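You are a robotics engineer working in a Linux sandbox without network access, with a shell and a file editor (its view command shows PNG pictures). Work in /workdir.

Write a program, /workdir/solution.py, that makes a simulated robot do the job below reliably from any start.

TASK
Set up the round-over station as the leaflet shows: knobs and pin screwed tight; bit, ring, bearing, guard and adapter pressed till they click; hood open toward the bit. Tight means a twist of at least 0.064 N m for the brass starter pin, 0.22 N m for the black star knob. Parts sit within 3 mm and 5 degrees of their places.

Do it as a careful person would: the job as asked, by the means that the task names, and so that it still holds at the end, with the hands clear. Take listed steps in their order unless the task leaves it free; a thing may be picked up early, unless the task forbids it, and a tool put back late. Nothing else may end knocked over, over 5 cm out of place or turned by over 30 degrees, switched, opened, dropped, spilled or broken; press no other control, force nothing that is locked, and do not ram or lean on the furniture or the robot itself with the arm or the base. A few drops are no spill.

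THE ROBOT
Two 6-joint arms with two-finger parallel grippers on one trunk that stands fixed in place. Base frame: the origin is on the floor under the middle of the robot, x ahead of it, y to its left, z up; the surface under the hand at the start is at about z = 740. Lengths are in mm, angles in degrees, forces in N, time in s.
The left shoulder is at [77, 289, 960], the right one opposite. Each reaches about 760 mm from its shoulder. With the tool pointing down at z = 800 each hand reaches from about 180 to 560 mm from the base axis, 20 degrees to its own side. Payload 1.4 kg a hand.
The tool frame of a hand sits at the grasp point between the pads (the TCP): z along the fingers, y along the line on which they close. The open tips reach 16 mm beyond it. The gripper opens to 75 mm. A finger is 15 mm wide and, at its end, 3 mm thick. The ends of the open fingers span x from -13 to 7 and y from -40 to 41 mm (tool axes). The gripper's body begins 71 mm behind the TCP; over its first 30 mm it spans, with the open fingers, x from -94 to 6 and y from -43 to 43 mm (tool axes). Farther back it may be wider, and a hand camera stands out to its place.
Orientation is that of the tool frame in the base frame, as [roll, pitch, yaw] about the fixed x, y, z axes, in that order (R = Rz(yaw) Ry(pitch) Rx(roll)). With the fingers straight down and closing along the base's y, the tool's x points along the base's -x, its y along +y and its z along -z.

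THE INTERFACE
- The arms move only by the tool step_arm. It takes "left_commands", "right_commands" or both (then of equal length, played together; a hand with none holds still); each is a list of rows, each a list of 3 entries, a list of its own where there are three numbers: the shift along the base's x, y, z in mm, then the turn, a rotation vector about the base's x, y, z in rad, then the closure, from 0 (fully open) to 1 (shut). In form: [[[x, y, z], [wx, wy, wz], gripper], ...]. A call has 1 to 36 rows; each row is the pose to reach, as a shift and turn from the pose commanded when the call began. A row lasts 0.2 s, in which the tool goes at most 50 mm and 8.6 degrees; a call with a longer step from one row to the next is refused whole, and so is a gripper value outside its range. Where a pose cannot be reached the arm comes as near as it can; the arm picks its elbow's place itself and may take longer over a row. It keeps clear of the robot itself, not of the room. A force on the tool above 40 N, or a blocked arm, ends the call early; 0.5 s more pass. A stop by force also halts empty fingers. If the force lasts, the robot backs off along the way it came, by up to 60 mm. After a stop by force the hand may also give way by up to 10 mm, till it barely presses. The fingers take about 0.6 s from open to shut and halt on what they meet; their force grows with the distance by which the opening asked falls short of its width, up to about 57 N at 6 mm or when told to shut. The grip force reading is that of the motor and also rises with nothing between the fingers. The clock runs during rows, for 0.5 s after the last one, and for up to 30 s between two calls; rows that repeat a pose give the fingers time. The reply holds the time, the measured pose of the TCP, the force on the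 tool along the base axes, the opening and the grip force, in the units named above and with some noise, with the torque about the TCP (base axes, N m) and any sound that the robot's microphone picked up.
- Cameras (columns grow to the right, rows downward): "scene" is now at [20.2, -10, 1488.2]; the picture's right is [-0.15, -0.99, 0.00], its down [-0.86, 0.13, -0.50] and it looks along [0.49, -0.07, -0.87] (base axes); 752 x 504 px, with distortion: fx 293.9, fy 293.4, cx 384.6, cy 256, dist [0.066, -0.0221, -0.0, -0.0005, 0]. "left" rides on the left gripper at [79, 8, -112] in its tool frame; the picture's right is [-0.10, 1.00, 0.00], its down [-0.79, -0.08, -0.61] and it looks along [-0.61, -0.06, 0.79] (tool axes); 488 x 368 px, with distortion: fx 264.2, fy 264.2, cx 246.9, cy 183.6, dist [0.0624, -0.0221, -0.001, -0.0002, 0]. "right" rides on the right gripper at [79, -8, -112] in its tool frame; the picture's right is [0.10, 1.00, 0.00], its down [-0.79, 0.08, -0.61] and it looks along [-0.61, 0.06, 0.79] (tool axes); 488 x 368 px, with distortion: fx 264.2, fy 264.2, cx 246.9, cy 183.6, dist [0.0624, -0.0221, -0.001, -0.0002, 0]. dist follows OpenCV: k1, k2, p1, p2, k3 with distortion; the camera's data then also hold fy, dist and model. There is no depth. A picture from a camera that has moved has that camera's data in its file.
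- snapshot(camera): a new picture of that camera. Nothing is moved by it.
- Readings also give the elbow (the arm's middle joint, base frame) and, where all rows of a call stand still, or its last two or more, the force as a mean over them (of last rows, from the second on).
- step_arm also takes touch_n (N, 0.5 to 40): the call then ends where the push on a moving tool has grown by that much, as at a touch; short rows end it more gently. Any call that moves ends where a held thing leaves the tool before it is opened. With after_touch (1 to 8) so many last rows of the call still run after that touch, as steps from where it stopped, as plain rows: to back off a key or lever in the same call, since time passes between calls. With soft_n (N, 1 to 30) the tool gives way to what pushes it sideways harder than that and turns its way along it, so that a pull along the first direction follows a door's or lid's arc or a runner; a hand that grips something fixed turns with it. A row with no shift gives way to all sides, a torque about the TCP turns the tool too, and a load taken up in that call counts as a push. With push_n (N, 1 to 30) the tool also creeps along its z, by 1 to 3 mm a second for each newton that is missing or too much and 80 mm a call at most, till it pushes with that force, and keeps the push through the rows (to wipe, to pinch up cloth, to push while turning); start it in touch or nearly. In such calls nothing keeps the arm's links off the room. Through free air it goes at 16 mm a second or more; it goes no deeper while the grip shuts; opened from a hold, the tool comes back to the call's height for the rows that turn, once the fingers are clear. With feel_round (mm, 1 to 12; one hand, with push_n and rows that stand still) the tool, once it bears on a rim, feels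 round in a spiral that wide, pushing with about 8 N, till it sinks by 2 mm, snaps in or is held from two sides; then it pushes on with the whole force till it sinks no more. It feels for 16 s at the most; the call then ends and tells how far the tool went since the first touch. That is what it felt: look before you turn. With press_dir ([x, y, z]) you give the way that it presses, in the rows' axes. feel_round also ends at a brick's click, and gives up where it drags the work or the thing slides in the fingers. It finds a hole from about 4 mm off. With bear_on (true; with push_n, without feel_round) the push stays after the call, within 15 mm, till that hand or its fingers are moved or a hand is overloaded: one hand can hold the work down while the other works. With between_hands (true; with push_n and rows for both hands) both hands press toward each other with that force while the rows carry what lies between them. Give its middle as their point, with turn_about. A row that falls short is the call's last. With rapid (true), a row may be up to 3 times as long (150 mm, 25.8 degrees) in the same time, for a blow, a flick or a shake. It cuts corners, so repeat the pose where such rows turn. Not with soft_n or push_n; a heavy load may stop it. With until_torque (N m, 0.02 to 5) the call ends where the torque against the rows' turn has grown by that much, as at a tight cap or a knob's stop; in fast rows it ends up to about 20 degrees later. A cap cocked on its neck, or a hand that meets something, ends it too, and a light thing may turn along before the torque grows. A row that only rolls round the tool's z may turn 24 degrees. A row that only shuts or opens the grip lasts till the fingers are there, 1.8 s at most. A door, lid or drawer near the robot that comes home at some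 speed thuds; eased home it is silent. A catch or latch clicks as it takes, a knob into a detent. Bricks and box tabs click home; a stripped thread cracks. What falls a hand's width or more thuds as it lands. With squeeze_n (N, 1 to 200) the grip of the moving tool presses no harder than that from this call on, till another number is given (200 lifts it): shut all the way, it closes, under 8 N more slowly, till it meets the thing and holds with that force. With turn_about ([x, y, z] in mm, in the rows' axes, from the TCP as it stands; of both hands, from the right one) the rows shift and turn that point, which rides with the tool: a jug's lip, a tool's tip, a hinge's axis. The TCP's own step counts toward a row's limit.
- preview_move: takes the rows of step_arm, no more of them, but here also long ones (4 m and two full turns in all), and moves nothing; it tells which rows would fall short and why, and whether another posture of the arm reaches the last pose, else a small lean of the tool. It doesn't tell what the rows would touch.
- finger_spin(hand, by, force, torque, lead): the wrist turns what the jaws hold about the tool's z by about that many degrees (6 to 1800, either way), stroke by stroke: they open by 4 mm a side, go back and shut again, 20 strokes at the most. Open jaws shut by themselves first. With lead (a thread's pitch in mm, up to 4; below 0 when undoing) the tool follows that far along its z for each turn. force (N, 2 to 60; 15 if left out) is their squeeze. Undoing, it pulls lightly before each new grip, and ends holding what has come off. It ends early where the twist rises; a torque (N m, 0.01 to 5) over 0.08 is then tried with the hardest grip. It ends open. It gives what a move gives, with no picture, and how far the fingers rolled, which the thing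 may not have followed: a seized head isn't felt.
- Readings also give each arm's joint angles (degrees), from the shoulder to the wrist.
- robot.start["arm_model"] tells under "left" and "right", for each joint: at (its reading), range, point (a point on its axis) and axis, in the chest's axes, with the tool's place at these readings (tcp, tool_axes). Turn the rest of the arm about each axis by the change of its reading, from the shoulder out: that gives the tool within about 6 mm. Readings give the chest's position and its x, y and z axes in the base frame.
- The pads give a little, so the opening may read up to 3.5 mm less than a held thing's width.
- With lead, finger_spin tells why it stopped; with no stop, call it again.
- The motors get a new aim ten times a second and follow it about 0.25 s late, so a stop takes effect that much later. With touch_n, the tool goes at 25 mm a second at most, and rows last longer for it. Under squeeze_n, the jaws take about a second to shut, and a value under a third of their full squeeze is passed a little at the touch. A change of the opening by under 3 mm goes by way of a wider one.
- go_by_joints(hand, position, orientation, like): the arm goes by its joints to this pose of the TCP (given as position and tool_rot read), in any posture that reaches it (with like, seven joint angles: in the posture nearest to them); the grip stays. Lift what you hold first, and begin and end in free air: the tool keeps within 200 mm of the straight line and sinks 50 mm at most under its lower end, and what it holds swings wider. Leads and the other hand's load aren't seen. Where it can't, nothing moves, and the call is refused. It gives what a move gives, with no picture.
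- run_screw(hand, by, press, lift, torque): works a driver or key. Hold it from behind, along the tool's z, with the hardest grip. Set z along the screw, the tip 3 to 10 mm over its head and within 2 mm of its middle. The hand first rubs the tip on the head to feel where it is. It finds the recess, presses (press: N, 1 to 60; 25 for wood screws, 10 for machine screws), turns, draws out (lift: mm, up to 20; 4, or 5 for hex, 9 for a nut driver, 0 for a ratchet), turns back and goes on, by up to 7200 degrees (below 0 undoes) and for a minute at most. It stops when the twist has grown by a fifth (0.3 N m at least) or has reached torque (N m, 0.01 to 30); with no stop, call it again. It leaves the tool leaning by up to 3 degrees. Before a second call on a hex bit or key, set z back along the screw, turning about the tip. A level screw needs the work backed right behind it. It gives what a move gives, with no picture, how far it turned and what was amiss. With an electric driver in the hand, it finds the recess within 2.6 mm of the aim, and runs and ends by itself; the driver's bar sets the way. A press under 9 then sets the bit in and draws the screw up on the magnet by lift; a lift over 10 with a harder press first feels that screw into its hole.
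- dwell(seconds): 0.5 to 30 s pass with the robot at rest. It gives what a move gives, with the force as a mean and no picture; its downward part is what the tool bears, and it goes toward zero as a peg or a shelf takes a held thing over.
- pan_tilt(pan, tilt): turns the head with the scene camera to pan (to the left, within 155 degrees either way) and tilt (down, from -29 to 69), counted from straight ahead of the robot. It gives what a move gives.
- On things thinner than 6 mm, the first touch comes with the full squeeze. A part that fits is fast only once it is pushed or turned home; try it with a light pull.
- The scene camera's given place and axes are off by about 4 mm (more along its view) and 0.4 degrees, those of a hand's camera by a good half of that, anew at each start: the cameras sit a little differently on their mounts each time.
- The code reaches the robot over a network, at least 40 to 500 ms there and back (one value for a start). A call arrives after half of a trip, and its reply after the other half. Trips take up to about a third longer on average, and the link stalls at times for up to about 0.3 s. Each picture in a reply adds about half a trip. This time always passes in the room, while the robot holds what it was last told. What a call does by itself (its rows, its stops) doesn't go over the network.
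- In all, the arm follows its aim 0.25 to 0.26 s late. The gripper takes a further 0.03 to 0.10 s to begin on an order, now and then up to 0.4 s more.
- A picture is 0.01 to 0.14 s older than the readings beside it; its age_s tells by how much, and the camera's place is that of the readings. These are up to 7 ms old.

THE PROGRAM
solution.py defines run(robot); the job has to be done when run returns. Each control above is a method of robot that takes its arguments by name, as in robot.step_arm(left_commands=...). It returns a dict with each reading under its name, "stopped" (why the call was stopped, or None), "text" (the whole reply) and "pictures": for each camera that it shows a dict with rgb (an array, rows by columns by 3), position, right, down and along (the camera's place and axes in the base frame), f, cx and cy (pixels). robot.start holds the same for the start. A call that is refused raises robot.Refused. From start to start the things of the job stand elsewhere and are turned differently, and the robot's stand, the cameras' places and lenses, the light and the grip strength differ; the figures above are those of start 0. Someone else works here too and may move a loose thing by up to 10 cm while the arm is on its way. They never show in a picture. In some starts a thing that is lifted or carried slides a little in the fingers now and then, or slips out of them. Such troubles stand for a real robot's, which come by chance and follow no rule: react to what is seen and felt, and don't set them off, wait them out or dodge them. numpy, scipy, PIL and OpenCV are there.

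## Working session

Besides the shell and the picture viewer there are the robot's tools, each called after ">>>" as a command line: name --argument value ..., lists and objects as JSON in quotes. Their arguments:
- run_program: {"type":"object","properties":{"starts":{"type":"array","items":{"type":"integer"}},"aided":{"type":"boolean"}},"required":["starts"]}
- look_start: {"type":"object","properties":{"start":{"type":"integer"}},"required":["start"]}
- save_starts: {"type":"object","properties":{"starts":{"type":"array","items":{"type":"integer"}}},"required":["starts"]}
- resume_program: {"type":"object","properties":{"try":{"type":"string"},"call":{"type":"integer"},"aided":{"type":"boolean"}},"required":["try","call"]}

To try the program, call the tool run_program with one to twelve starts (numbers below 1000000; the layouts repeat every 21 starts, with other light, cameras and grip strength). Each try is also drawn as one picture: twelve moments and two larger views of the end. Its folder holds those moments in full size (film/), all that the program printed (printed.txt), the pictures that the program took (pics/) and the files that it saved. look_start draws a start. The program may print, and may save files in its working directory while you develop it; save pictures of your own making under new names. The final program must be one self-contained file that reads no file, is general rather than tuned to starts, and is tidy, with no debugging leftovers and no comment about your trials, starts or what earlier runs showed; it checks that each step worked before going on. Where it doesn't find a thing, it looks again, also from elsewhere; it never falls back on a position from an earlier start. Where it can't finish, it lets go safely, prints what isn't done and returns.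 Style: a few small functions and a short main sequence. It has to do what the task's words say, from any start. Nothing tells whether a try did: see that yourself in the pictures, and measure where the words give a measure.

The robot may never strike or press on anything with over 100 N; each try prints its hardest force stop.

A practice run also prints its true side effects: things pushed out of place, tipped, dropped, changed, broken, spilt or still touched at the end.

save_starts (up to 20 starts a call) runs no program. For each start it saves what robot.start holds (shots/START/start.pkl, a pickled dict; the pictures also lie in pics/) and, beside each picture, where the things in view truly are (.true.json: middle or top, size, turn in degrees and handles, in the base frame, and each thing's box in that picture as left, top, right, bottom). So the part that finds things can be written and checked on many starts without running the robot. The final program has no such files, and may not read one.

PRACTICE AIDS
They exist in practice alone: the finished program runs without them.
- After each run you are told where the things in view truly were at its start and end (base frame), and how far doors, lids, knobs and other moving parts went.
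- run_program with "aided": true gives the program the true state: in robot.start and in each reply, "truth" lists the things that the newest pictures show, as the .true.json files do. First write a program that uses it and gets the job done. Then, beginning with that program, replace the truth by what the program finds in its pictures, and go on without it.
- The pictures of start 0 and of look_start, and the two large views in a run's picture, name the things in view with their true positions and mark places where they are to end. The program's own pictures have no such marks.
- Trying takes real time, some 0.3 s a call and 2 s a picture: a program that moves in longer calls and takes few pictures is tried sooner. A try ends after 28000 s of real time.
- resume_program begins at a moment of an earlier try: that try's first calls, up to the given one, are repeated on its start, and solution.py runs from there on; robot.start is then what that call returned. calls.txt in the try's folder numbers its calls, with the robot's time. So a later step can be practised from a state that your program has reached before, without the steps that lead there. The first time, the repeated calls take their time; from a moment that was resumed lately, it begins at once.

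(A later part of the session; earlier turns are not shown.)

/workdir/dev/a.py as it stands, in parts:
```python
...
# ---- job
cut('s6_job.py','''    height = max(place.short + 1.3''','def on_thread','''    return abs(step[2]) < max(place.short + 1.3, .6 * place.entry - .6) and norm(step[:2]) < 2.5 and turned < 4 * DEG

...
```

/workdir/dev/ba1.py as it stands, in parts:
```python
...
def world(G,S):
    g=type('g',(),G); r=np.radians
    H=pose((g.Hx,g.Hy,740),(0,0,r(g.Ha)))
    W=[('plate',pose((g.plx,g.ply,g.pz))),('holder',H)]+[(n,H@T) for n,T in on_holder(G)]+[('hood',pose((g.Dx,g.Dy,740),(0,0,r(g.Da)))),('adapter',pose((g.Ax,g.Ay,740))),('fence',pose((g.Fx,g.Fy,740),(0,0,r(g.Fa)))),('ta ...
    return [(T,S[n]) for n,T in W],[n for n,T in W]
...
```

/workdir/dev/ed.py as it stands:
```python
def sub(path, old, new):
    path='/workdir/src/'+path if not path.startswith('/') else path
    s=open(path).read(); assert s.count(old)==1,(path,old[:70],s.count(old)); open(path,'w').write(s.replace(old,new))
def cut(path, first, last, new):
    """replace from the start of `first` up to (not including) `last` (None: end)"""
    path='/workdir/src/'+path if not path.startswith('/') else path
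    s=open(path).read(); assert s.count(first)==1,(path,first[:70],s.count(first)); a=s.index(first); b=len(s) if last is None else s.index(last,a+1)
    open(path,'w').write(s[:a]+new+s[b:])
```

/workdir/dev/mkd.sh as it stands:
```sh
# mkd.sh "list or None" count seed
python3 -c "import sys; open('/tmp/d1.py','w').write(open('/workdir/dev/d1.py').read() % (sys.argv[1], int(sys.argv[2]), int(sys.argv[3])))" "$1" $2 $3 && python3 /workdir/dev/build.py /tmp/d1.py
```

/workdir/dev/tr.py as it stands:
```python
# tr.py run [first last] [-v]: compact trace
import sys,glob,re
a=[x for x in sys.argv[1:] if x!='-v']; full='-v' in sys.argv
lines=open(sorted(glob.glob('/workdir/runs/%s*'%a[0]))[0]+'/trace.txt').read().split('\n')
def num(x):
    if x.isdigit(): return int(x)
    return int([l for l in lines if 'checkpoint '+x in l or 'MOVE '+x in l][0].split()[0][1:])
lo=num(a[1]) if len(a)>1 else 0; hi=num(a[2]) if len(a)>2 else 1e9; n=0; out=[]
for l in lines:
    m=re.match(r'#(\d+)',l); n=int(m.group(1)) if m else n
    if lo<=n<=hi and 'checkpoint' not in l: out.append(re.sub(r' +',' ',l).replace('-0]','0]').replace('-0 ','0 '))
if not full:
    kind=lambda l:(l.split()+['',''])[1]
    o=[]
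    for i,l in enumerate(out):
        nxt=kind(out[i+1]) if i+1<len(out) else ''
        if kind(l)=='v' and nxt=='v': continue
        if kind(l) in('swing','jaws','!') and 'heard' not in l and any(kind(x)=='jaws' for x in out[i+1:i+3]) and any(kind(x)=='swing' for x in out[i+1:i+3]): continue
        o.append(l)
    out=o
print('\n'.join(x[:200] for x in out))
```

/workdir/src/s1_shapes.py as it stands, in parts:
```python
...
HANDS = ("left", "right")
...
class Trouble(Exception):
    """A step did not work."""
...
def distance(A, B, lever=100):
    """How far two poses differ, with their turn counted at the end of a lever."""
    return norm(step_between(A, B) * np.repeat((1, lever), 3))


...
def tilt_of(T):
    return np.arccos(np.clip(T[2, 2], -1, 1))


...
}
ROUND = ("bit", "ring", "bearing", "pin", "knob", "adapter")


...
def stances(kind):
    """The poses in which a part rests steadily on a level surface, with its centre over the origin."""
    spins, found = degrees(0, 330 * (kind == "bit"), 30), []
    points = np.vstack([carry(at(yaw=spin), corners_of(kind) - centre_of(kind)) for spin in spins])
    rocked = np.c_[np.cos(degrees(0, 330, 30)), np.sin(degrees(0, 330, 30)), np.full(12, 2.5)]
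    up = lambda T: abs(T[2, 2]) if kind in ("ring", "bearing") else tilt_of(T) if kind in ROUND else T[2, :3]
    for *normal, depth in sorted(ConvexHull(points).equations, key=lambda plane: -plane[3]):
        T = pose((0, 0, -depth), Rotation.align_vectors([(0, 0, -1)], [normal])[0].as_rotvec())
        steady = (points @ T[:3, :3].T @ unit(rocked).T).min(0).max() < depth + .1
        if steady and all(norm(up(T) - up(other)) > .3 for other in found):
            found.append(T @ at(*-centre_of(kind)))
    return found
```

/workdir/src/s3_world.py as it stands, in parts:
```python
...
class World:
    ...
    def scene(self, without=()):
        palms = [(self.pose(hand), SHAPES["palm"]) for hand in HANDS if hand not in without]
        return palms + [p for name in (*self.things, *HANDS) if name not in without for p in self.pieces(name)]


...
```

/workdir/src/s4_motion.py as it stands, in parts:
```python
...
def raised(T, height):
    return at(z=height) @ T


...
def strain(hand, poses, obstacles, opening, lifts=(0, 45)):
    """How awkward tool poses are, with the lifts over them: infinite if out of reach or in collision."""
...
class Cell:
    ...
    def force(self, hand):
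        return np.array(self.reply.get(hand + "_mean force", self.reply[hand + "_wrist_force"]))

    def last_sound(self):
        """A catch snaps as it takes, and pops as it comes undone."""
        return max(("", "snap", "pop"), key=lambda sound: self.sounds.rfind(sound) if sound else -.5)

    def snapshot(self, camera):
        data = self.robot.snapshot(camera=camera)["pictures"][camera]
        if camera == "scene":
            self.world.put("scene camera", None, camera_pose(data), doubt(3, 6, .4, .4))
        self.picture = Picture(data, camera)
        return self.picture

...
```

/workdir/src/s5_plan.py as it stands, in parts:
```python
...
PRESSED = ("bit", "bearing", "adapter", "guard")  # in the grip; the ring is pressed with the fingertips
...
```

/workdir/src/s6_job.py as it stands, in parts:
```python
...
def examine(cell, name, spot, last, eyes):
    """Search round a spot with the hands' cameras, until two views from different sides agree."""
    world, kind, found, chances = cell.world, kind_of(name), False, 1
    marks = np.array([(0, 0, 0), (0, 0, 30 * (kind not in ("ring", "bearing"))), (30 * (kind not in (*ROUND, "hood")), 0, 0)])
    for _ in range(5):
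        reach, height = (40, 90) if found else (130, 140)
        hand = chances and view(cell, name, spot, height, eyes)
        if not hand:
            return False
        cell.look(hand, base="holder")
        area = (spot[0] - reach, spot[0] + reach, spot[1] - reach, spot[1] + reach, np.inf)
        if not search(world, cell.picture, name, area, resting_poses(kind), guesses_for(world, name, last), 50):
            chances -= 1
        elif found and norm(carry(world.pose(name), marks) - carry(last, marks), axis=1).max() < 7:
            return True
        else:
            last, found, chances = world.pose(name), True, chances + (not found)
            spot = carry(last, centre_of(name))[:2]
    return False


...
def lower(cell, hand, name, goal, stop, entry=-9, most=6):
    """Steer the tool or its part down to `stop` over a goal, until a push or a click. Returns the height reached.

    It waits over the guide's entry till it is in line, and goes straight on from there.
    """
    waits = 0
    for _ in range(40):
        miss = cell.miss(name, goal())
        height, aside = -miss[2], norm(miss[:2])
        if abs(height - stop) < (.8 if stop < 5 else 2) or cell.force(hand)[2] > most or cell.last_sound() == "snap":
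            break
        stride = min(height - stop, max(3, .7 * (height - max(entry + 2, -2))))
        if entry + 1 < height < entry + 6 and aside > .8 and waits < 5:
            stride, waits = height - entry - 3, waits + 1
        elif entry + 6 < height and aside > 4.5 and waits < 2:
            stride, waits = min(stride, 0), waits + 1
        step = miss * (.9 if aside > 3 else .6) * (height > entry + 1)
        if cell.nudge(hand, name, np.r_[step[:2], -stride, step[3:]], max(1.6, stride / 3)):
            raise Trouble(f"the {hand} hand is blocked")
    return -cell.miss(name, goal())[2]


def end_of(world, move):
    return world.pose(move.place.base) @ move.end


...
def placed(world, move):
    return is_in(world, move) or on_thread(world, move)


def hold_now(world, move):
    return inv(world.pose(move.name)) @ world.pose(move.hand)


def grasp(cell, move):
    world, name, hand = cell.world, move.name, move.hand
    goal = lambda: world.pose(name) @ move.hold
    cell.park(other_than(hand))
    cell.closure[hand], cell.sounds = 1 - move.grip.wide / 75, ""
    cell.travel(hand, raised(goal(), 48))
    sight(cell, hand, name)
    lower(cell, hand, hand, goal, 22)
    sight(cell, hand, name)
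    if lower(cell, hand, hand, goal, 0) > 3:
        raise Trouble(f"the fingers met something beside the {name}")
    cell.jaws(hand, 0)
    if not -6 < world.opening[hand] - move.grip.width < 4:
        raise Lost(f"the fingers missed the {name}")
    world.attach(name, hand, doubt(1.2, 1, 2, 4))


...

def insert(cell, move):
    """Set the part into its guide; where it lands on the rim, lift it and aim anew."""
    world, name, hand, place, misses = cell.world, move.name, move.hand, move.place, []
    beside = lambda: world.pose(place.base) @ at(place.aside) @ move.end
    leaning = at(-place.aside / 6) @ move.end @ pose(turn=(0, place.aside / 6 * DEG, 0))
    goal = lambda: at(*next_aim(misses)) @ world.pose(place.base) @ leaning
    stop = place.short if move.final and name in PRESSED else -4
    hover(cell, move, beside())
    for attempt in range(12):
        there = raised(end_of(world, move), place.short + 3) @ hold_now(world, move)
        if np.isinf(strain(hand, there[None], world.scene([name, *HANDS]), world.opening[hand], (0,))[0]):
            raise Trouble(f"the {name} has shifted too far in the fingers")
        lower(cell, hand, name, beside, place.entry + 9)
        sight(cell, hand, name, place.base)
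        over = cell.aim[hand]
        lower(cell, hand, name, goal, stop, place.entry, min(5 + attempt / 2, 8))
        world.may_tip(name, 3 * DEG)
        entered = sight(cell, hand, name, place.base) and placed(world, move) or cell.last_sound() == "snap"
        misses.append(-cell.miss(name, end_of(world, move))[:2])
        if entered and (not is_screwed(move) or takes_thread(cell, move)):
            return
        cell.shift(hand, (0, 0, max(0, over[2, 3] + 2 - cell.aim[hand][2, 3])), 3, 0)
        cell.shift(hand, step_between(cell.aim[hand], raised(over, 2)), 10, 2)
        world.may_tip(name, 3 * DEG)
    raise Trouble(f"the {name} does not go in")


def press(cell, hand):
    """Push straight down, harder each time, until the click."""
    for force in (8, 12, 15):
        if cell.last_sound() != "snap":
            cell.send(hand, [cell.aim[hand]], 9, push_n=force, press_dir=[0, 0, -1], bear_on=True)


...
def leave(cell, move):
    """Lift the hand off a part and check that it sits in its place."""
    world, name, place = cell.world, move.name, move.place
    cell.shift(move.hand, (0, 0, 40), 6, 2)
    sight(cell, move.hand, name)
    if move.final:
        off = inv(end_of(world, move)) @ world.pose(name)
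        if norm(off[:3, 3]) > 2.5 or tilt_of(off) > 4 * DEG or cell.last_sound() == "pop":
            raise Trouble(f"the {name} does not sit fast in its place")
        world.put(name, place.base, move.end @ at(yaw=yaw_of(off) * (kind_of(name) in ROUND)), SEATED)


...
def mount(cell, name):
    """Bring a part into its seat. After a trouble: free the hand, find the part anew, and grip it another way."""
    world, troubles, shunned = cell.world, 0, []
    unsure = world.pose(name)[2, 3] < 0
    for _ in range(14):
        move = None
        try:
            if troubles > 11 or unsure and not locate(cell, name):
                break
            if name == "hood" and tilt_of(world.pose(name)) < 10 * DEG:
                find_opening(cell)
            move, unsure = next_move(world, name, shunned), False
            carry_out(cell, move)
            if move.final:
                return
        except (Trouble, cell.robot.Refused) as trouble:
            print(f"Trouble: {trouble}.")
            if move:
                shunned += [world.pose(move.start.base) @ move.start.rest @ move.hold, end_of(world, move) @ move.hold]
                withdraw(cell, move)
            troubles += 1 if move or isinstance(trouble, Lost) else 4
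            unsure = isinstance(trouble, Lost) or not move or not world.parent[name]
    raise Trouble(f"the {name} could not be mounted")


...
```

```bash
cd /workdir/dev; cat > /tmp/p4.py <<'E'
import sys; sys.path.insert(0,'/workdir/dev')
from ed import *
sub('s6_job.py','''        there = raised(end_of(world, move), place.short + 3) @ hold_now(world, move)
        if np.isinf(strain(hand, there[None], world.scene([name, *HANDS]), world.opening[hand], (0,))[0]):
            raise Trouble(f"the {name} has shifted too far in the fingers")
''','''        if not still_fits(world, move):
            raise Trouble(f"the {name} has shifted too far in the fingers")
''')
sub('s6_job.py','''def insert(cell, move):''','''def still_fits(world, move):
    """Whether the hand can bring the part to its place as it now holds it."""
    there = raised(end_of(world, move), move.place.short + 3) @ hold_now(world, move)
    cost = strain(move.hand, there[None], world.scene([move.name, *HANDS]), world.opening[move.hand], (0,))[0]
    return np.isfinite(cost) or distance(hold_now(world, move), move.hold, 50) < 5


def insert(cell, move):''')
sub('s1_shapes.py','''    up = lambda T: abs(T[2, 2]) if kind in ("ring", "bearing") else tilt_of(T) if kind in ROUND else T[2, :3]
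''','''    up = lambda T: tilt_of(T) if kind in ROUND else T[2, :3]
''')
sub('s1_shapes.py','''        if steady and all(''','''        if steady and (kind not in FLAT or T[2, 2] > -.3) and all(''')
sub('s1_shapes.py','''ROUND = ("bit", "ring", "bearing", "pin", "knob", "adapter")
''','''ROUND, FLAT = ("bit", "ring", "bearing", "pin", "knob", "adapter"), ("ring", "bearing")
''')
sub('s6_job.py','(kind not in ("ring", "bearing"))','(kind not in FLAT)')
sub('s6_job.py','''    waits = 0
''','''    waits, clicks = 0, cell.sounds.count("snap")
''')
sub('s6_job.py','or cell.force(hand)[2] > most or cell.last_sound() == "snap":','or cell.force(hand)[2] > most or cell.sounds.count("snap") > clicks:')
sub('s6_job.py','''cell.closure[hand], cell.sounds = 1 - move.grip.wide / 75, ""''','''cell.closure[hand] = 1 - move.grip.wide / 75''')
sub('s6_job.py','''world, troubles, shunned = cell.world, 0, []''','''world, troubles, shunned, cell.sounds = cell.world, 0, [], ""''')
cut('s4_motion.py','    def last_sound','    def snapshot','''    def latched(self):
        """A catch snaps as it takes, and pops as it comes undone."""
        return self.sounds.rfind("snap") > self.sounds.rfind("pop")

''')
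sub('s6_job.py','placed(world, move) or cell.last_sound() == "snap"','placed(world, move) or cell.latched()')
sub('s6_job.py','if cell.last_sound() != "snap":','if not cell.latched():')
sub('s6_job.py','or cell.last_sound() == "pop":','or name in (*PRESSED, "ring") and not cell.latched():')
E
python3 /tmp/p4.py; grep -h -o "heard .*" ../runs/02[34]*/trace.txt | sort | uniq -c; (python3 lay2.py bit,ring,bearing,pin,left_knob,adapter 6 > /tmp/l1.txt &) ; timeout 570 python3 lay2.py hood,guard,left_featherboard,fence 5 > /tmp/l2.txt; cat /tmp/l1.txt /tmp/l2.txt
```

```text
      2 heard pop
     57 heard snap
      2 heard thud
bit [0.8, -0.5, 0.4] l38>-30 | r-33>35 | r-33>35 | l33>-35 | XXX(2:419,163,757 y156) | XXX(8:337,207,757 y-58) 2s
bit [-0.4, 0.7, -0.6] l30>-32T l-33>35 | XXX(0:336,221,757 y28) | l-35>27T r38>-30 | l-0>-0T l-35>27T l-33>35 | XXX(2:519,-59,779 y0) | l-0>-0T l-30>32T r38>-30 5s
bit [-0.0, 0.0, 1.0] r15>15 | r15>15 | r20>20 | l15>15 | l15>15 | l15>15 1s
ring [0.0, 0.0, 1.0] l20>20 | r20>20 | r20>20 | l20>20 | r25>25 | r20>20 1s
bearing [0.0, 0.0, 1.0] l15>15 | l10>10 | l15>15 | r10>10 | r10>10 | r15>15 1s
bearing [-1.0, 0.1, 0.0] l5>5T l-35>55 | r40>-50 | l50>-40 | l45>-45 | r5>5T r-35>55 | l20>20T l-35>55 2s
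pin [-1.0, -0.1, -0.0] l-14>-14T l-36>55 | l-46>45 | XXX(0:392,231,757 y175) | l4>4T l-36>55 | l4>4T l-36>55 | r36>-55P r10>10 6s
pin [-0.0, 0.0, -1.0] l-60>29T l-36>55 | l-50>39T r36>-55P r10>10 | XXX(12:508,203,739 y14) | l-50>39T l-36>55 | XXX(1:283,90,739 y173) | XXX(8:349,-95,739 y170) 7s
left knob [-0.8, -0.6, 0.1] l32>-50T l35>35 | l8>8T l-37>45 | l8>8T l-32>50 | l37>-45T l35>35 | l-22>60 | l8>8T l-37>45 6s
left knob [-0.0, 0.0, -1.0] XXX(0:491,152,739 y-37) | XXX(2:466,226,757 y-178) | XXX(8:396,216,757 y172) | XXX(1:414,110,781 y100) | XXX(0:502,139,739 y-98) | XXX(8:469,210,757 y30) 7s
left knob [0.0, 0.0, 1.0] l20>20 | l20>20 | l20>20 | l35>35 | l30>30 | l30>30 1s
adapter [0.0, 0.0, 1.0] r20>20 | r20>20 | r35>35 | r25>25 | r35>35 | r25>25 1s
adapter [-1.0, 0.1, 0.0] XXX(8:515,-203,739 y12) | r5>5T r-35>55 | r-35>55 | r10>10T r-35>55 | XXX(12:486,-163,739 y149) | r30>30T r-35>55 4s
adapter [-0.0, 0.0, -1.0] l-50>40T r-40>50 | XXX(2:521,-320,739 y-100) | XXX(2:629,-186,779 y81) | XXX(12:585,-89,779 y154) | XXX(1:452,-327,739 y-41) | XXX(1:543,-328,739 y-132) 5s
hood [-1.0, 0.0, 0.0] r-38>50 | r-40>50 | r48>-40T r20>20 | XXX(12:592,-37,779 y-64) | r-52>35 12s
hood [0.0, 0.0, 1.0] r35>35 | r40>40T l30>30 | r35>35 | r10>10 | l30>30 6s
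hood [-0.8, -0.1, -0.6] XXX(0:325,-198,739 y-42) | XXX(0:386,-165,779 y60) | XXX(12:464,-193,739 y-119) | XXX(8:382,-133,779 y28) | XXX(5:412,-123,779 y62) 26s
hood [-0.0, 0.0, -1.0] XXX(1:311,-269,739 y166) | XXX(0:412,-166,779 y28) | XXX(0:323,-231,739 y-6) | XXX(8:315,-185,739 y107) | XXX(5:391,-176,779 y-33) 28s
```

```bash
cd /workdir/runs; grep -E "slipped|slid in|left the tool" */trace.txt | cut -c1-160; echo; for d in 0*; do if [ -f $d/trace.txt ]; then echo -n "$d:$(grep -c MOVE $d/trace.txt) "; fi; done; cd ../dev; echo; python3 tr.py 023_start119 0 50 | cut -c1-150 | tail -n +10 | head -30; python3 tr.py 023_start123 pin 190 | cut -c1-150 | head -40
```

```text
017_start12/trace.txt:#14     ! stopped stopped in row 10 (left hand): the held thing left the tool; the comma
017_start12/trace.txt:#14 PRINT the left hand stopped on its way: stopped in row 10 (left hand): the held thing left the tool; the commanded pose is now the mea
017_start12/trace.txt:#16 FAILED <run_path>.Trouble: the left hand stopped on its way: stopped in row 10 (left hand): the held thing left the tool; the commande
018_start12/trace.txt:#755     ! stopped stopped in row 1 (left hand): the held thing left the tool; the comman
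018_start12/trace.txt:#755 FAILED <run_path>.Trouble: the left hand stopped on its way: stopped in row 1 (left hand): the held thing left the tool; the commande
018_start4/trace.txt:#221     ! stopped stopped in row 12 (right hand): the held thing left the tool; the comm
018_start4/trace.txt:#221 PRINT the right hand stopped on its way: stopped in row 12 (right hand): the held thing left the tool; the commanded pose is now the m
018_start4/trace.txt:#223 FAILED <run_path>.Trouble: the right hand stopped on its way: stopped in row 12 (right hand): the held thing left the tool; the comman
019_start2/trace.txt:#221 PRINT Trouble: the fence slid in the fingers.
019_start2/trace.txt:#222     ! stopped stopped in row 8 (right hand): the held thing left the tool; the comma
019_start3/trace.txt:#15     ! stopped stopped in row 19 (left hand): the held thing left the tool; the comma
019_start3/trace.txt:#15 PRINT Trouble: the bit slipped out of the fingers.
020_start1/trace.txt:#15     ! stopped stopped in row 31 (left hand): the held thing left the tool; the comma
020_start1/trace.txt:#15 PRINT Trouble: the bit slipped out of the fingers.
020_start12/trace.txt:#42 PRINT Trouble: the bit slid in the fingers.
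020_start12/trace.txt:#155     ! heard thud / stopped stopped in row 19 (left hand): the held thing left the tool; the comma
020_start12/trace.txt:#155 PRINT Trouble: the bit slipped out of the fingers.
022_start1/trace.txt:#132     ! stopped stopped in row 27 (right hand): the held thing left the tool; the comm
022_start1/trace.txt:#132 PRINT Trouble: the pin slipped out of the fingers.
022_start12/trace.txt:#1324 PRINT Trouble: the right knob slipped out of the fingers.
023_start119/trace.txt:#142 PRINT Trouble: the pin slipped out of the fingers.
023_start123/trace.txt:#14     ! stopped stopped in row 8 (left hand): the held thing left the tool; the comman
023_start123/trace.txt:#14 PRINT Trouble: the bit slipped out of the fingers.
023_start123/trace.txt:#326 PRINT Trouble: the pin slipped out of the fingers.

013_start1:4 013_start19:9 013_start2:8 016_start1:0 016_start19:1 017_start1:12 017_start12:1 017_start19:9 017_start2:2 018_start0:9 018_start12:12 018_start13:0 018_start16:6 018_start2:8 018_start3:9 018_start4:5 018_start5:13 018_start7:13 018_start8:3 019_start0:22 019_start13:14 019_start2:15 019_start3:1 020_start0:1 020_start1:2 020_start12:6 020_start16:1 020_start19:1 020_start2:10 020_start5:1 020_start7:2 021_start0:0 022_start0:14 022_start1:17 022_start12:31 022_start2:15 022_start5:8 022_start7:17 023_start108:7 023_start109:13 023_start111:14 023_start113:16 023_start114:13 023_start115:16 023_start116:14 023_start119:17 023_start120:12 023_start122:16 023_start123:17 023_start124:14 024_start108:7 024_start111:6 024_start119:7 024_start123:7 
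#9 v [2.7 0.0 21.1|-0.0 -0.4 0.4] [-1 0 1]
#10 look plate 1.00 holder 0.81 bit 0.71 (438.6 296.5 743.7 y-0.1 t0.2) <438 298 769 y0 t0>
#13 v [0.1 0.2 0.0|-0.1 0.2 -0.2] [-1 0 1]
#14 jaws 30.4 [1 0 4]
#16 look plate 0.97 bit 0.75 (439.4 297.5 779.7 y-0.1 t0.6) <438 298 805 y0 t0>
#16 insert
#19 look plate 0.83 bit 0.74 (439.5 -20.7 793.6 y-36.6 t1.4) <442 -21 819 y-37 t2>
#22 v [0.8 -0.9 32.2|-0.3 -0.3 -0.2] [0 0 -1]
#23 look plate 0.77 bit 0.79 (439.0 -28.2 778.7 y-36.4 t0.3) <441 -30 804 y-36 t0>
#36 v [-0.7 -0.4 3.7|-0.1 0.1 0.0] [1 -1 0]
#37 look plate 0.74 bit 0.70 (437.3 -27.6 750.4 y-36.4 t0.2) <440 -30 776 y-36 t0>
#37 press
#38 ! heard snap
#38 push 8 (435.7 -25.7 789.1 y-36.5 t9.9) [0 0 7] <0.06 -0.03 0.02>
#38 let_go
#39 jaws 40.6 [-2 2 5]
#39 leave
#41 look plate 0.84 bit 0.78 (437.3 -27.2 747.3 y-36.9 t0.5) <440 -30 771 y-36 t0>
#41 MOVE ring left (548.2 289.9 785.5 y-0.2 t15.0) > plate True (434.0 -24.9 793.1 y-36.2 t15.0)
#43 look plate 1.00 holder 0.74 ring 0.65 (549.9 290.2 765.8 y-0.0 t0.1) <556 290 769 y0 t0> <438 202 767 y0 t0>
#46 v [1.3 0.1 22.2|-0.1 -0.4 -0.2] [0 0 1]
#47 look plate nan holder 0.73 ring 0.69 (550.5 290.0 765.8 y-0.1 t0.1) <556 290 769 y0 t0> <438 202 767 y0 t0>
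#49 v [1.0 0.0 0.8|-0.0 -0.3 -0.2] [0 0 1]
#50 jaws 54.9 [0 0 2]
#178 look plate 0.82 bearing 0.96 (444.5 -24.0 787.5 y-49.9 t1.6) <440 -30 791 y-53 t0>
#178 MOVE pin left (403.1 229.9 788.0 y-12.8 t15.0) > plate True (391.6 -86.0 810.0 y-47.4 t15.0)
#180 look plate 0.88 holder 0.86 pin 0.78 (407.6 229.0 757.9 y-0.8 t0.1) <406 223 769 y-1 t0>
#181 v [-0.0 0.6 20.7|0.2 -0.0 0.3] [0 0 1]
#182 look plate 0.84 holder 0.79 pin 0.85 (407.7 229.1 757.9 y-0.8 t0.1) <406 223 769 y-1 t0>
#184 v [0.2 0.1 0.6|0.0 0.1 -0.0] [0 0 0]
#185 jaws 12.7 [-1 0 2]
#187 look plate 0.91 pin 0.73 (407.5 230.1 793.9 y-0.8 t0.6) <406 223 804 y-1 t0>
#187 insert
#189 look plate 0.89 pin 0.67 (393.0 -88.8 825.7 y-35.5 t0.7) <388 -94 837 y-36 t1>
#190 v [0.1 -0.4 18.9|-0.3 0.1 0.0] [0 0 0]
```

```bash
cd /workdir/src; wc -l *.py; cat s1_shapes.py
```

```text
  312 s1_shapes.py
   70 s2_kin.py
  520 s3_world.py
  203 s4_motion.py
  154 s5_plan.py
  472 s6_job.py
 1731 total
"""Sets up the round-over station as its leaflet shows.

Every thing has a small solid model. Its edges are fitted to each picture, and one
Kalman filter joins these fits to the places of the things, the seat of a part in the
fingers and the errors of the arms and cameras. Lengths are in mm, angles in rad.
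"""
from collections import namedtuple
from contextlib import suppress
from functools import lru_cache, partial
from itertools import product

import cv2
import numpy as np
from numpy.linalg import inv, norm
from scipy.ndimage import grey_closing
from scipy.spatial import ConvexHull
from scipy.spatial.transform import Rotation

TABLE, NOWHERE = 740.0, -1000.0
HANDS = ("left", "right")
DEG = np.pi / 180


class Trouble(Exception):
    """A step did not work."""


class Lost(Trouble):
    """A part is not where it was thought to be."""


# ---------------------------------------------------------------- poses

def pose(shift=(0, 0, 0), turn=(0, 0, 0)):
    T = np.eye(4)
    T[:3, :3], T[:3, 3] = Rotation.from_rotvec(turn).as_matrix(), shift
    return T


def at(x=0.0, y=0.0, z=0.0, yaw=0.0):
    return pose((x, y, z), (0, 0, yaw))


def moved(T, step):
    """T shifted and turned about its own origin, along the base axes."""
    out = pose(T[:3, 3] + step[:3], step[3:])
    out[:3, :3] = out[:3, :3] @ T[:3, :3]
    return out


def step_between(A, B):
    """The step for which moved(A, step) is B."""
    return np.r_[B[:3, 3] - A[:3, 3], Rotation.from_matrix(B[:3, :3] @ A[:3, :3].T).as_rotvec()]


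def distance(A, B, lever=100):
    """How far two poses differ, with their turn counted at the end of a lever."""
    return norm(step_between(A, B) * np.repeat((1, lever), 3))


def carry(T, points):
    return points @ T[:3, :3].T + T[:3, 3]


def adjoint(T):
    R = T[:3, :3]
    return np.block([[R, np.cross(T[:3, 3], R.T).T], [np.zeros((3, 3)), R]])


def yaw_of(T):
    return np.arctan2(T[1, 0], T[0, 0])


def tilt_of(T):
    return np.arccos(np.clip(T[2, 2], -1, 1))


def degrees(first, last, gap):
    return np.arange(first, last + .1, gap) * DEG


def unit(v):
    return v / (norm(v, axis=-1, keepdims=True) + 1e-12)


# ---------------------------------------------------------------- solids

def line(a, b, gap=3.0):
    """Samples (place and direction) of a straight edge."""
    a, b = np.array(a, float), np.array(b, float)
    length = norm(b - a)
    n = int(max(1, min(length / gap, 8 + length / 10)))
    return np.c_[a + np.outer((np.arange(n) + .5) / n, b - a), np.tile(unit(b - a), (n, 1))]


def loop(outline, z):
    corners = np.c_[outline, np.full(len(outline), z)]
    return np.vstack([line(a, b) for a, b in zip(corners, np.roll(corners, -1, 0))])


def circle(x, y, r, z):
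    a = np.linspace(0, 2 * np.pi, int(10 + 2 * r), endpoint=False)
    return np.c_[x + r * np.cos(a), y + r * np.sin(a), z + 0 * a, -np.sin(a), np.cos(a), 0 * a]


class Solid:
    """A convex piece with its colour, its edges and upright bores (x, y, radius)."""

    def __init__(self, corners, colour, edges=(), bores=(), barrel=None):
        self.corners = np.array(corners, float)
        self.colour, self.bores, self.barrel = colour, bores, barrel
        self.edges = np.vstack([*edges, np.zeros((0, 6))])
        hull = ConvexHull(self.corners)
        self.planes = np.unique(hull.equations.round(5), axis=0)
        self.volume = hull.volume - sum(np.pi * r * r for _, _, r in bores) * np.ptp(self.corners[:, 2])
        self.middle = (self.corners.max(0) + self.corners.min(0)) / 2
        self.radius = norm(self.corners - self.middle, axis=1).max()

    def edges_from(self, eye):
        """The edges, with the two sides of a cylinder as that eye sees them."""
        if not self.barrel:
            return self.edges
        x, y, r, low, high = self.barrel
        toward = np.arctan2(eye[1] - y, eye[0] - x)
        aside = np.arccos(min(1, r / np.hypot(eye[0] - x, eye[1] - y)))
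        feet = [(x + r * np.cos(a), y + r * np.sin(a)) for a in (toward - aside, toward + aside)]
        return np.vstack([self.edges] + [line((*p, low), (*p, high), 2) for p in feet])


def slab(outline, low, high):
    return [(*p, z) for p in outline for z in (low, high)]


def rectangle(x0, x1, y0, y1):
    return [(x0, y0), (x1, y0), (x1, y1), (x0, y1)]


def box(x0, x1, y0, y1, low, high, colour, bores=(), marks=()):
    outline = rectangle(x0, x1, y0, y1)
    edges = [loop(outline, low), loop(outline, high), *marks]
    edges += [line((*p, low), (*p, high)) for p in outline] + [circle(*b, high) for b in bores]
    return Solid(slab(outline, low, high), colour, edges, bores)


def rod(r, low, high, colour, bore=0, x=0, y=0, top=None):
    rims = [circle(x, y, r, low), circle(x, y, top or r, high)]
    bores = [(x, y, bore)] if bore else []
    return Solid(np.vstack(rims)[:, :3], colour, rims + [circle(*b, high) for b in bores], bores, (x, y, r, low, high))


def disc(r):
    return circle(0, 0, r, 0)[:, :2]


METAL = (np.nan,) * 3
WHITE, BLACK, DARK, GREY = (175, 182, 185), (25, 26, 29), (48, 50, 53), (58, 65, 72)
WOOD, BOARD, BRASS, SLATE = (165, 145, 110), (115, 88, 58), (120, 92, 34), (105, 115, 120)
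YELLOW, ORANGE, RED, BLUE = (158, 128, 32), (175, 82, 30), (152, 51, 46), (31, 58, 112)
CHERRY = (145, 100, 72)


def plate_shape():
    """From the middle of the recess, at the top; x points away from the robot."""
    arrow = [(0, 110.3), (-6.9, 96.1), (-2.2, 96.1), (-2.2, 76.8), (2.2, 76.8), (2.2, 96.1), (6.9, 96.1)]
    marks = [circle(x, y, 4, 0) for x in (-62.5, 133.5) for y in (-137.8, 137.8)]
    marks += [loop(np.add(arrow, (-54.5, 0)), 0), circle(0, 0, 28, -6.4)]
    foot = rectangle(-74.3, 144.8, -149.5, 149.5)
    return [box(-74.6, 145.1, -149.8, 149.8, -6.4, 0, WHITE, [(0, 0, 28), (-50, -64.9, 3.1)], marks),
            Solid(slab(foot, -39.8, -6.4), BLACK, [loop(foot, -39.8)], [(0, 0, 28)]),
            Solid(slab(disc(28), -30, -6.4), BLACK, [circle(0, 0, 21.7, -6.4)], [(0, 0, 21.7)]),
            rod(12.2, -30, -11.4, METAL, 5.6),
            rod(3, 0, 15.5, METAL, x=68, y=100), rod(3, 0, 15.5, METAL, x=68, y=-100)]


def holder_shape():
    return [box(-120, 120, -80, 80, 0, 18, WOOD, [(-95, 48, 6.9), (-95, 0, 3.5)]),
            rod(21, 18, 26, CHERRY, x=23, y=40), rod(6, 18, 23.2, CHERRY, x=-95, y=-48),
            box(40.2, 54.2, -62.2, -18.2, 18, 38, CHERRY),
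            *[box(92.3, 106.3, y - 30, y + 30, 18, 46, CHERRY) for y in (-41, 41)],
            *[rod(2.5, 18, 26, METAL, x=-41, y=y) for y in (-40, 40)]]


def bit_shape():
    solids = [rod(5.8, 0, 25.4, METAL), rod(2.9, 40.3, 49.4, METAL)]
    angles = np.array([-85, -65, -45, -25, -5, 15, 35, 55, 78]) * DEG
    radii = np.array([10.9, 11.9, 12.1, 13.8, 15.9, 16.2, 16.2, 16.2, 16.2])
    for side in (1, -1):
        rim = side * np.c_[radii * np.cos(angles), radii * np.sin(angles)]
        edges = [line((*p, z), (*q, z)) for k, z in ((1, 25.4), (1, 33.8), (.6, 40.3))
                 for p, q in zip(k * rim[:-1], k * rim[1:])]
        rim = np.vstack([rim, -rim[:1]])
        solids += [Solid(slab(rim, 25.4, 33.8), YELLOW, edges), Solid(slab(.6 * rim, 33.8, 40.3), YELLOW)]
    return solids


def ring_shape():
    """Its underside has a bevel."""
    rims = [circle(0, 0, r, z) for r, z in ((27.9, 6.15), (27.9, 1.5), (26.7, 0), (17.9, 0), (17.9, 6.6))]
    return [Solid(np.vstack(rims)[:, :3], RED, rims, [(0, 0, 17.9)], (0, 0, 27.9, 1.5, 6.15))]


def knob_shape():
    a = np.linspace(0, 2 * np.pi, 40, endpoint=False)
    star = np.c_[np.cos(a), np.sin(a)] * (14.55 + 2.55 * np.cos(5 * a))[:, None]
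    edges = [loop(star, 41.4), loop(star, 55.5), circle(0, 0, 3.5, 55.5)]
    lobes = [Solid(slab(np.roll(star, 3 - 8 * i, 0)[:7], 41.4, 55.5), DARK) for i in range(5)]
    return [rod(8.7, 0, 41.4, DARK), Solid(slab(disc(12), 41.4, 55.5), DARK, edges), *lobes]


def fence_shape():
    """From the middle between its two holes, at the underside."""
    bridge = [line((x, -29.7, z), (x, 29.7, z)) for x in (16.6, 26.4) for z in (0, 5.7)]
    solids = [box(-58.4, -40.5, -140, 140, 28.4, 49.9, METAL),
              Solid(slab(rectangle(16.6, 26.4, -29.7, 29.7), 0, 5.7), METAL, bridge)]
    for s in (-1, 1):
        solids += [box(-58.4, -40.5, s * 22.2, s * 140, 0, 28.4, BOARD),
                   box(-40.5, 26.4, s * 29.7, s * 140, 0, 5.7, METAL, [(0, s * 100, 3.3)])]
        solids += [rod(2.95, 49.9, 58.9, METAL, x=-49.4, y=s * y) for y in (14, 72, 112)]
    return solids


def hood_shape():
    """Open toward -x."""
    outer, inner = rectangle(-28, 28, -29.4, 29.4), rectangle(-28, 24.5, -25.9, 25.9)
    edges = [loop(outer, 35), loop(outer + inner[::-1], 1.5), line((*inner[0], 32.4), (*inner[3], 32.4))]
    edges += [line((*p, 1.5), (*p, 35)) for p in outer] + [line((*p, 1.5), (*p, 32.4)) for p in inner[::3]]
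    walls = rectangle(-28, 28, -29.4, -25.9), rectangle(-28, 28, 25.9, 29.4), rectangle(24.5, 28, -29.4, 29.4)
    return [Solid(slab(outer, 32.4, 35), GREY, edges), rod(16.1, 37, 53.7, GREY, 12.7),
            *[Solid(slab(wall, 0, 32.4), GREY) for wall in walls]]


def feather_shape():
    """From the middle between its two holes, at the underside of the bar; so is the guard."""
    return [box(-9.2, 8, -33.7, 33.7, 0, 9.7, YELLOW, [(0, -20, 3.1), (0, 20, 3.1)]),
            box(-18.4, -9.2, -33.7, 33.7, -7.2, 9.7, YELLOW), box(-8.5, 7.7, -11.1, 11.1, 9.7, 27.2, YELLOW),
            Solid(slab(rectangle(-18.4, -9.2, -31.7, 31.7), -28, -7.2), YELLOW)]


def guard_shape():
    return [box(-9.9, 8, -25.2, 25.2, 0, 17.7, ORANGE, [(0, -14, 3.1), (0, 14, 3.1)]),
            box(-51, -9.9, -25.4, 25.4, 0, 3.7, ORANGE), box(-54, -51, -25.4, 25.4, -19.4, 3.7, ORANGE)]


def leaflet_shape():
    corners = np.array([(0, -210, 0), (0, 210, 0), (149, 210, 258), (149, -210, 258)], float)
    edges = [line(a, b) for a, b in zip(corners, np.roll(corners, -1, 0))]
    return [Solid([*corners, *(corners + (3, 0, 0))], WHITE, edges)]


def finger_shape(side):
    """One finger in the tool frame, with the gripper shut."""
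    sections = [[(front, side * outer, z), (back, side * inner, z), (front, side * inner, z),
                 (back, side * (.3 * inner + .7 * outer), z)]
                for z, front, back, inner, outer in ((16, 5.1, -4, 0, 2.95), (8, 6.25, -12.5, 0, 3.55),
                                                     (-9, 5, -25.6, .3, 7.3), (-26, 6.4, -42.8, 1.8, 12.5),
                                                     (-44, 6.2, -56, 2, 20.4), (-72, 8, -85, 2, 27))]
    solids = []
    for i, (a, b) in enumerate(zip(sections, sections[1:])):
        edges = [line(a[k], b[k], 1.5) for k in (0, 1) if i < 4] + ([line(a[2], a[0], .9)] if i == 0 else [])
        solids.append(Solid(a + b, (55, 55, 60), edges))
    return solids


SHAPES = {
    "table": [Solid(slab(rectangle(100, 950, -620, 900), -20, 0), SLATE)],
    "stand": [Solid(slab(rectangle(-90, 186, -425, 425), 830, 890), BLACK)],
    "plate": plate_shape(), "leaflet": leaflet_shape(), "holder": holder_shape(),
    "bit": bit_shape(), "ring": ring_shape(),
    "pin": [rod(6.8, -.2, 29.6, BRASS, top=6.2), rod(2.6, -7.4, -.2, BRASS)],
    "bearing": [rod(9.7, .2, 7.4, METAL, 8.5), rod(8.5, .2, 7.4, DARK, 4.8), rod(4.8, .2, 7.4, METAL)],
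    "knob": knob_shape(), "featherboard": feather_shape(), "guard": guard_shape(),
    "fence": fence_shape(), "hood": hood_shape(),
    "adapter": [rod(19.6, 0, 20.3, BLUE), rod(17.2, 20.3, 44.9, BLUE, 13.3)],
    "palm": [Solid(slab(rectangle(-94, 10, -68, 68), -101, -55), DARK)],
}
FINGERS = {side: finger_shape(side) for side in (-1, 1)}
ON_HOLDER = {
    "bit": at(-95, 48, 4), "pin": at(-95, 0, 18), "bearing": at(-95, -48, 23.2), "ring": at(23, 40, 26),
    "left knob": at(-41, 40, 18, -.31), "right knob": at(-41, -40, 18, -.31), "guard": at(47.2, -40.2, 38),
    "left featherboard": at(99.3, 41, 46), "right featherboard": at(99.3, -41, 46),
}
ROUND, FLAT = ("bit", "ring", "bearing", "pin", "knob", "adapter"), ("ring", "bearing")


def kind_of(name):
    return name.split()[-1]


def corners_of(name):
    return np.vstack([solid.corners for solid in SHAPES[kind_of(name)]])


def centre_of(name):
    solids = SHAPES[kind_of(name)]
    return np.average([solid.middle for solid in solids], 0, [solid.volume for solid in solids])


@lru_cache
def stances(kind):
    """The poses in which a part rests steadily on a level surface, with its centre over the origin."""
    spins, found = degrees(0, 330 * (kind == "bit"), 30), []
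    points = np.vstack([carry(at(yaw=spin), corners_of(kind) - centre_of(kind)) for spin in spins])
    rocked = np.c_[np.cos(degrees(0, 330, 30)), np.sin(degrees(0, 330, 30)), np.full(12, 2.5)]
    up = lambda T: tilt_of(T) if kind in ROUND else T[2, :3]
    for *normal, depth in sorted(ConvexHull(points).equations, key=lambda plane: -plane[3]):
        T = pose((0, 0, -depth), Rotation.align_vectors([(0, 0, -1)], [normal])[0].as_rotvec())
        steady = (points @ T[:3, :3].T @ unit(rocked).T).min(0).max() < depth + .1
        if steady and (kind not in FLAT or T[2, 2] > -.3) and all(norm(up(T) - up(other)) > .3 for other in found):
            found.append(T @ at(*-centre_of(kind)))
    return found
```

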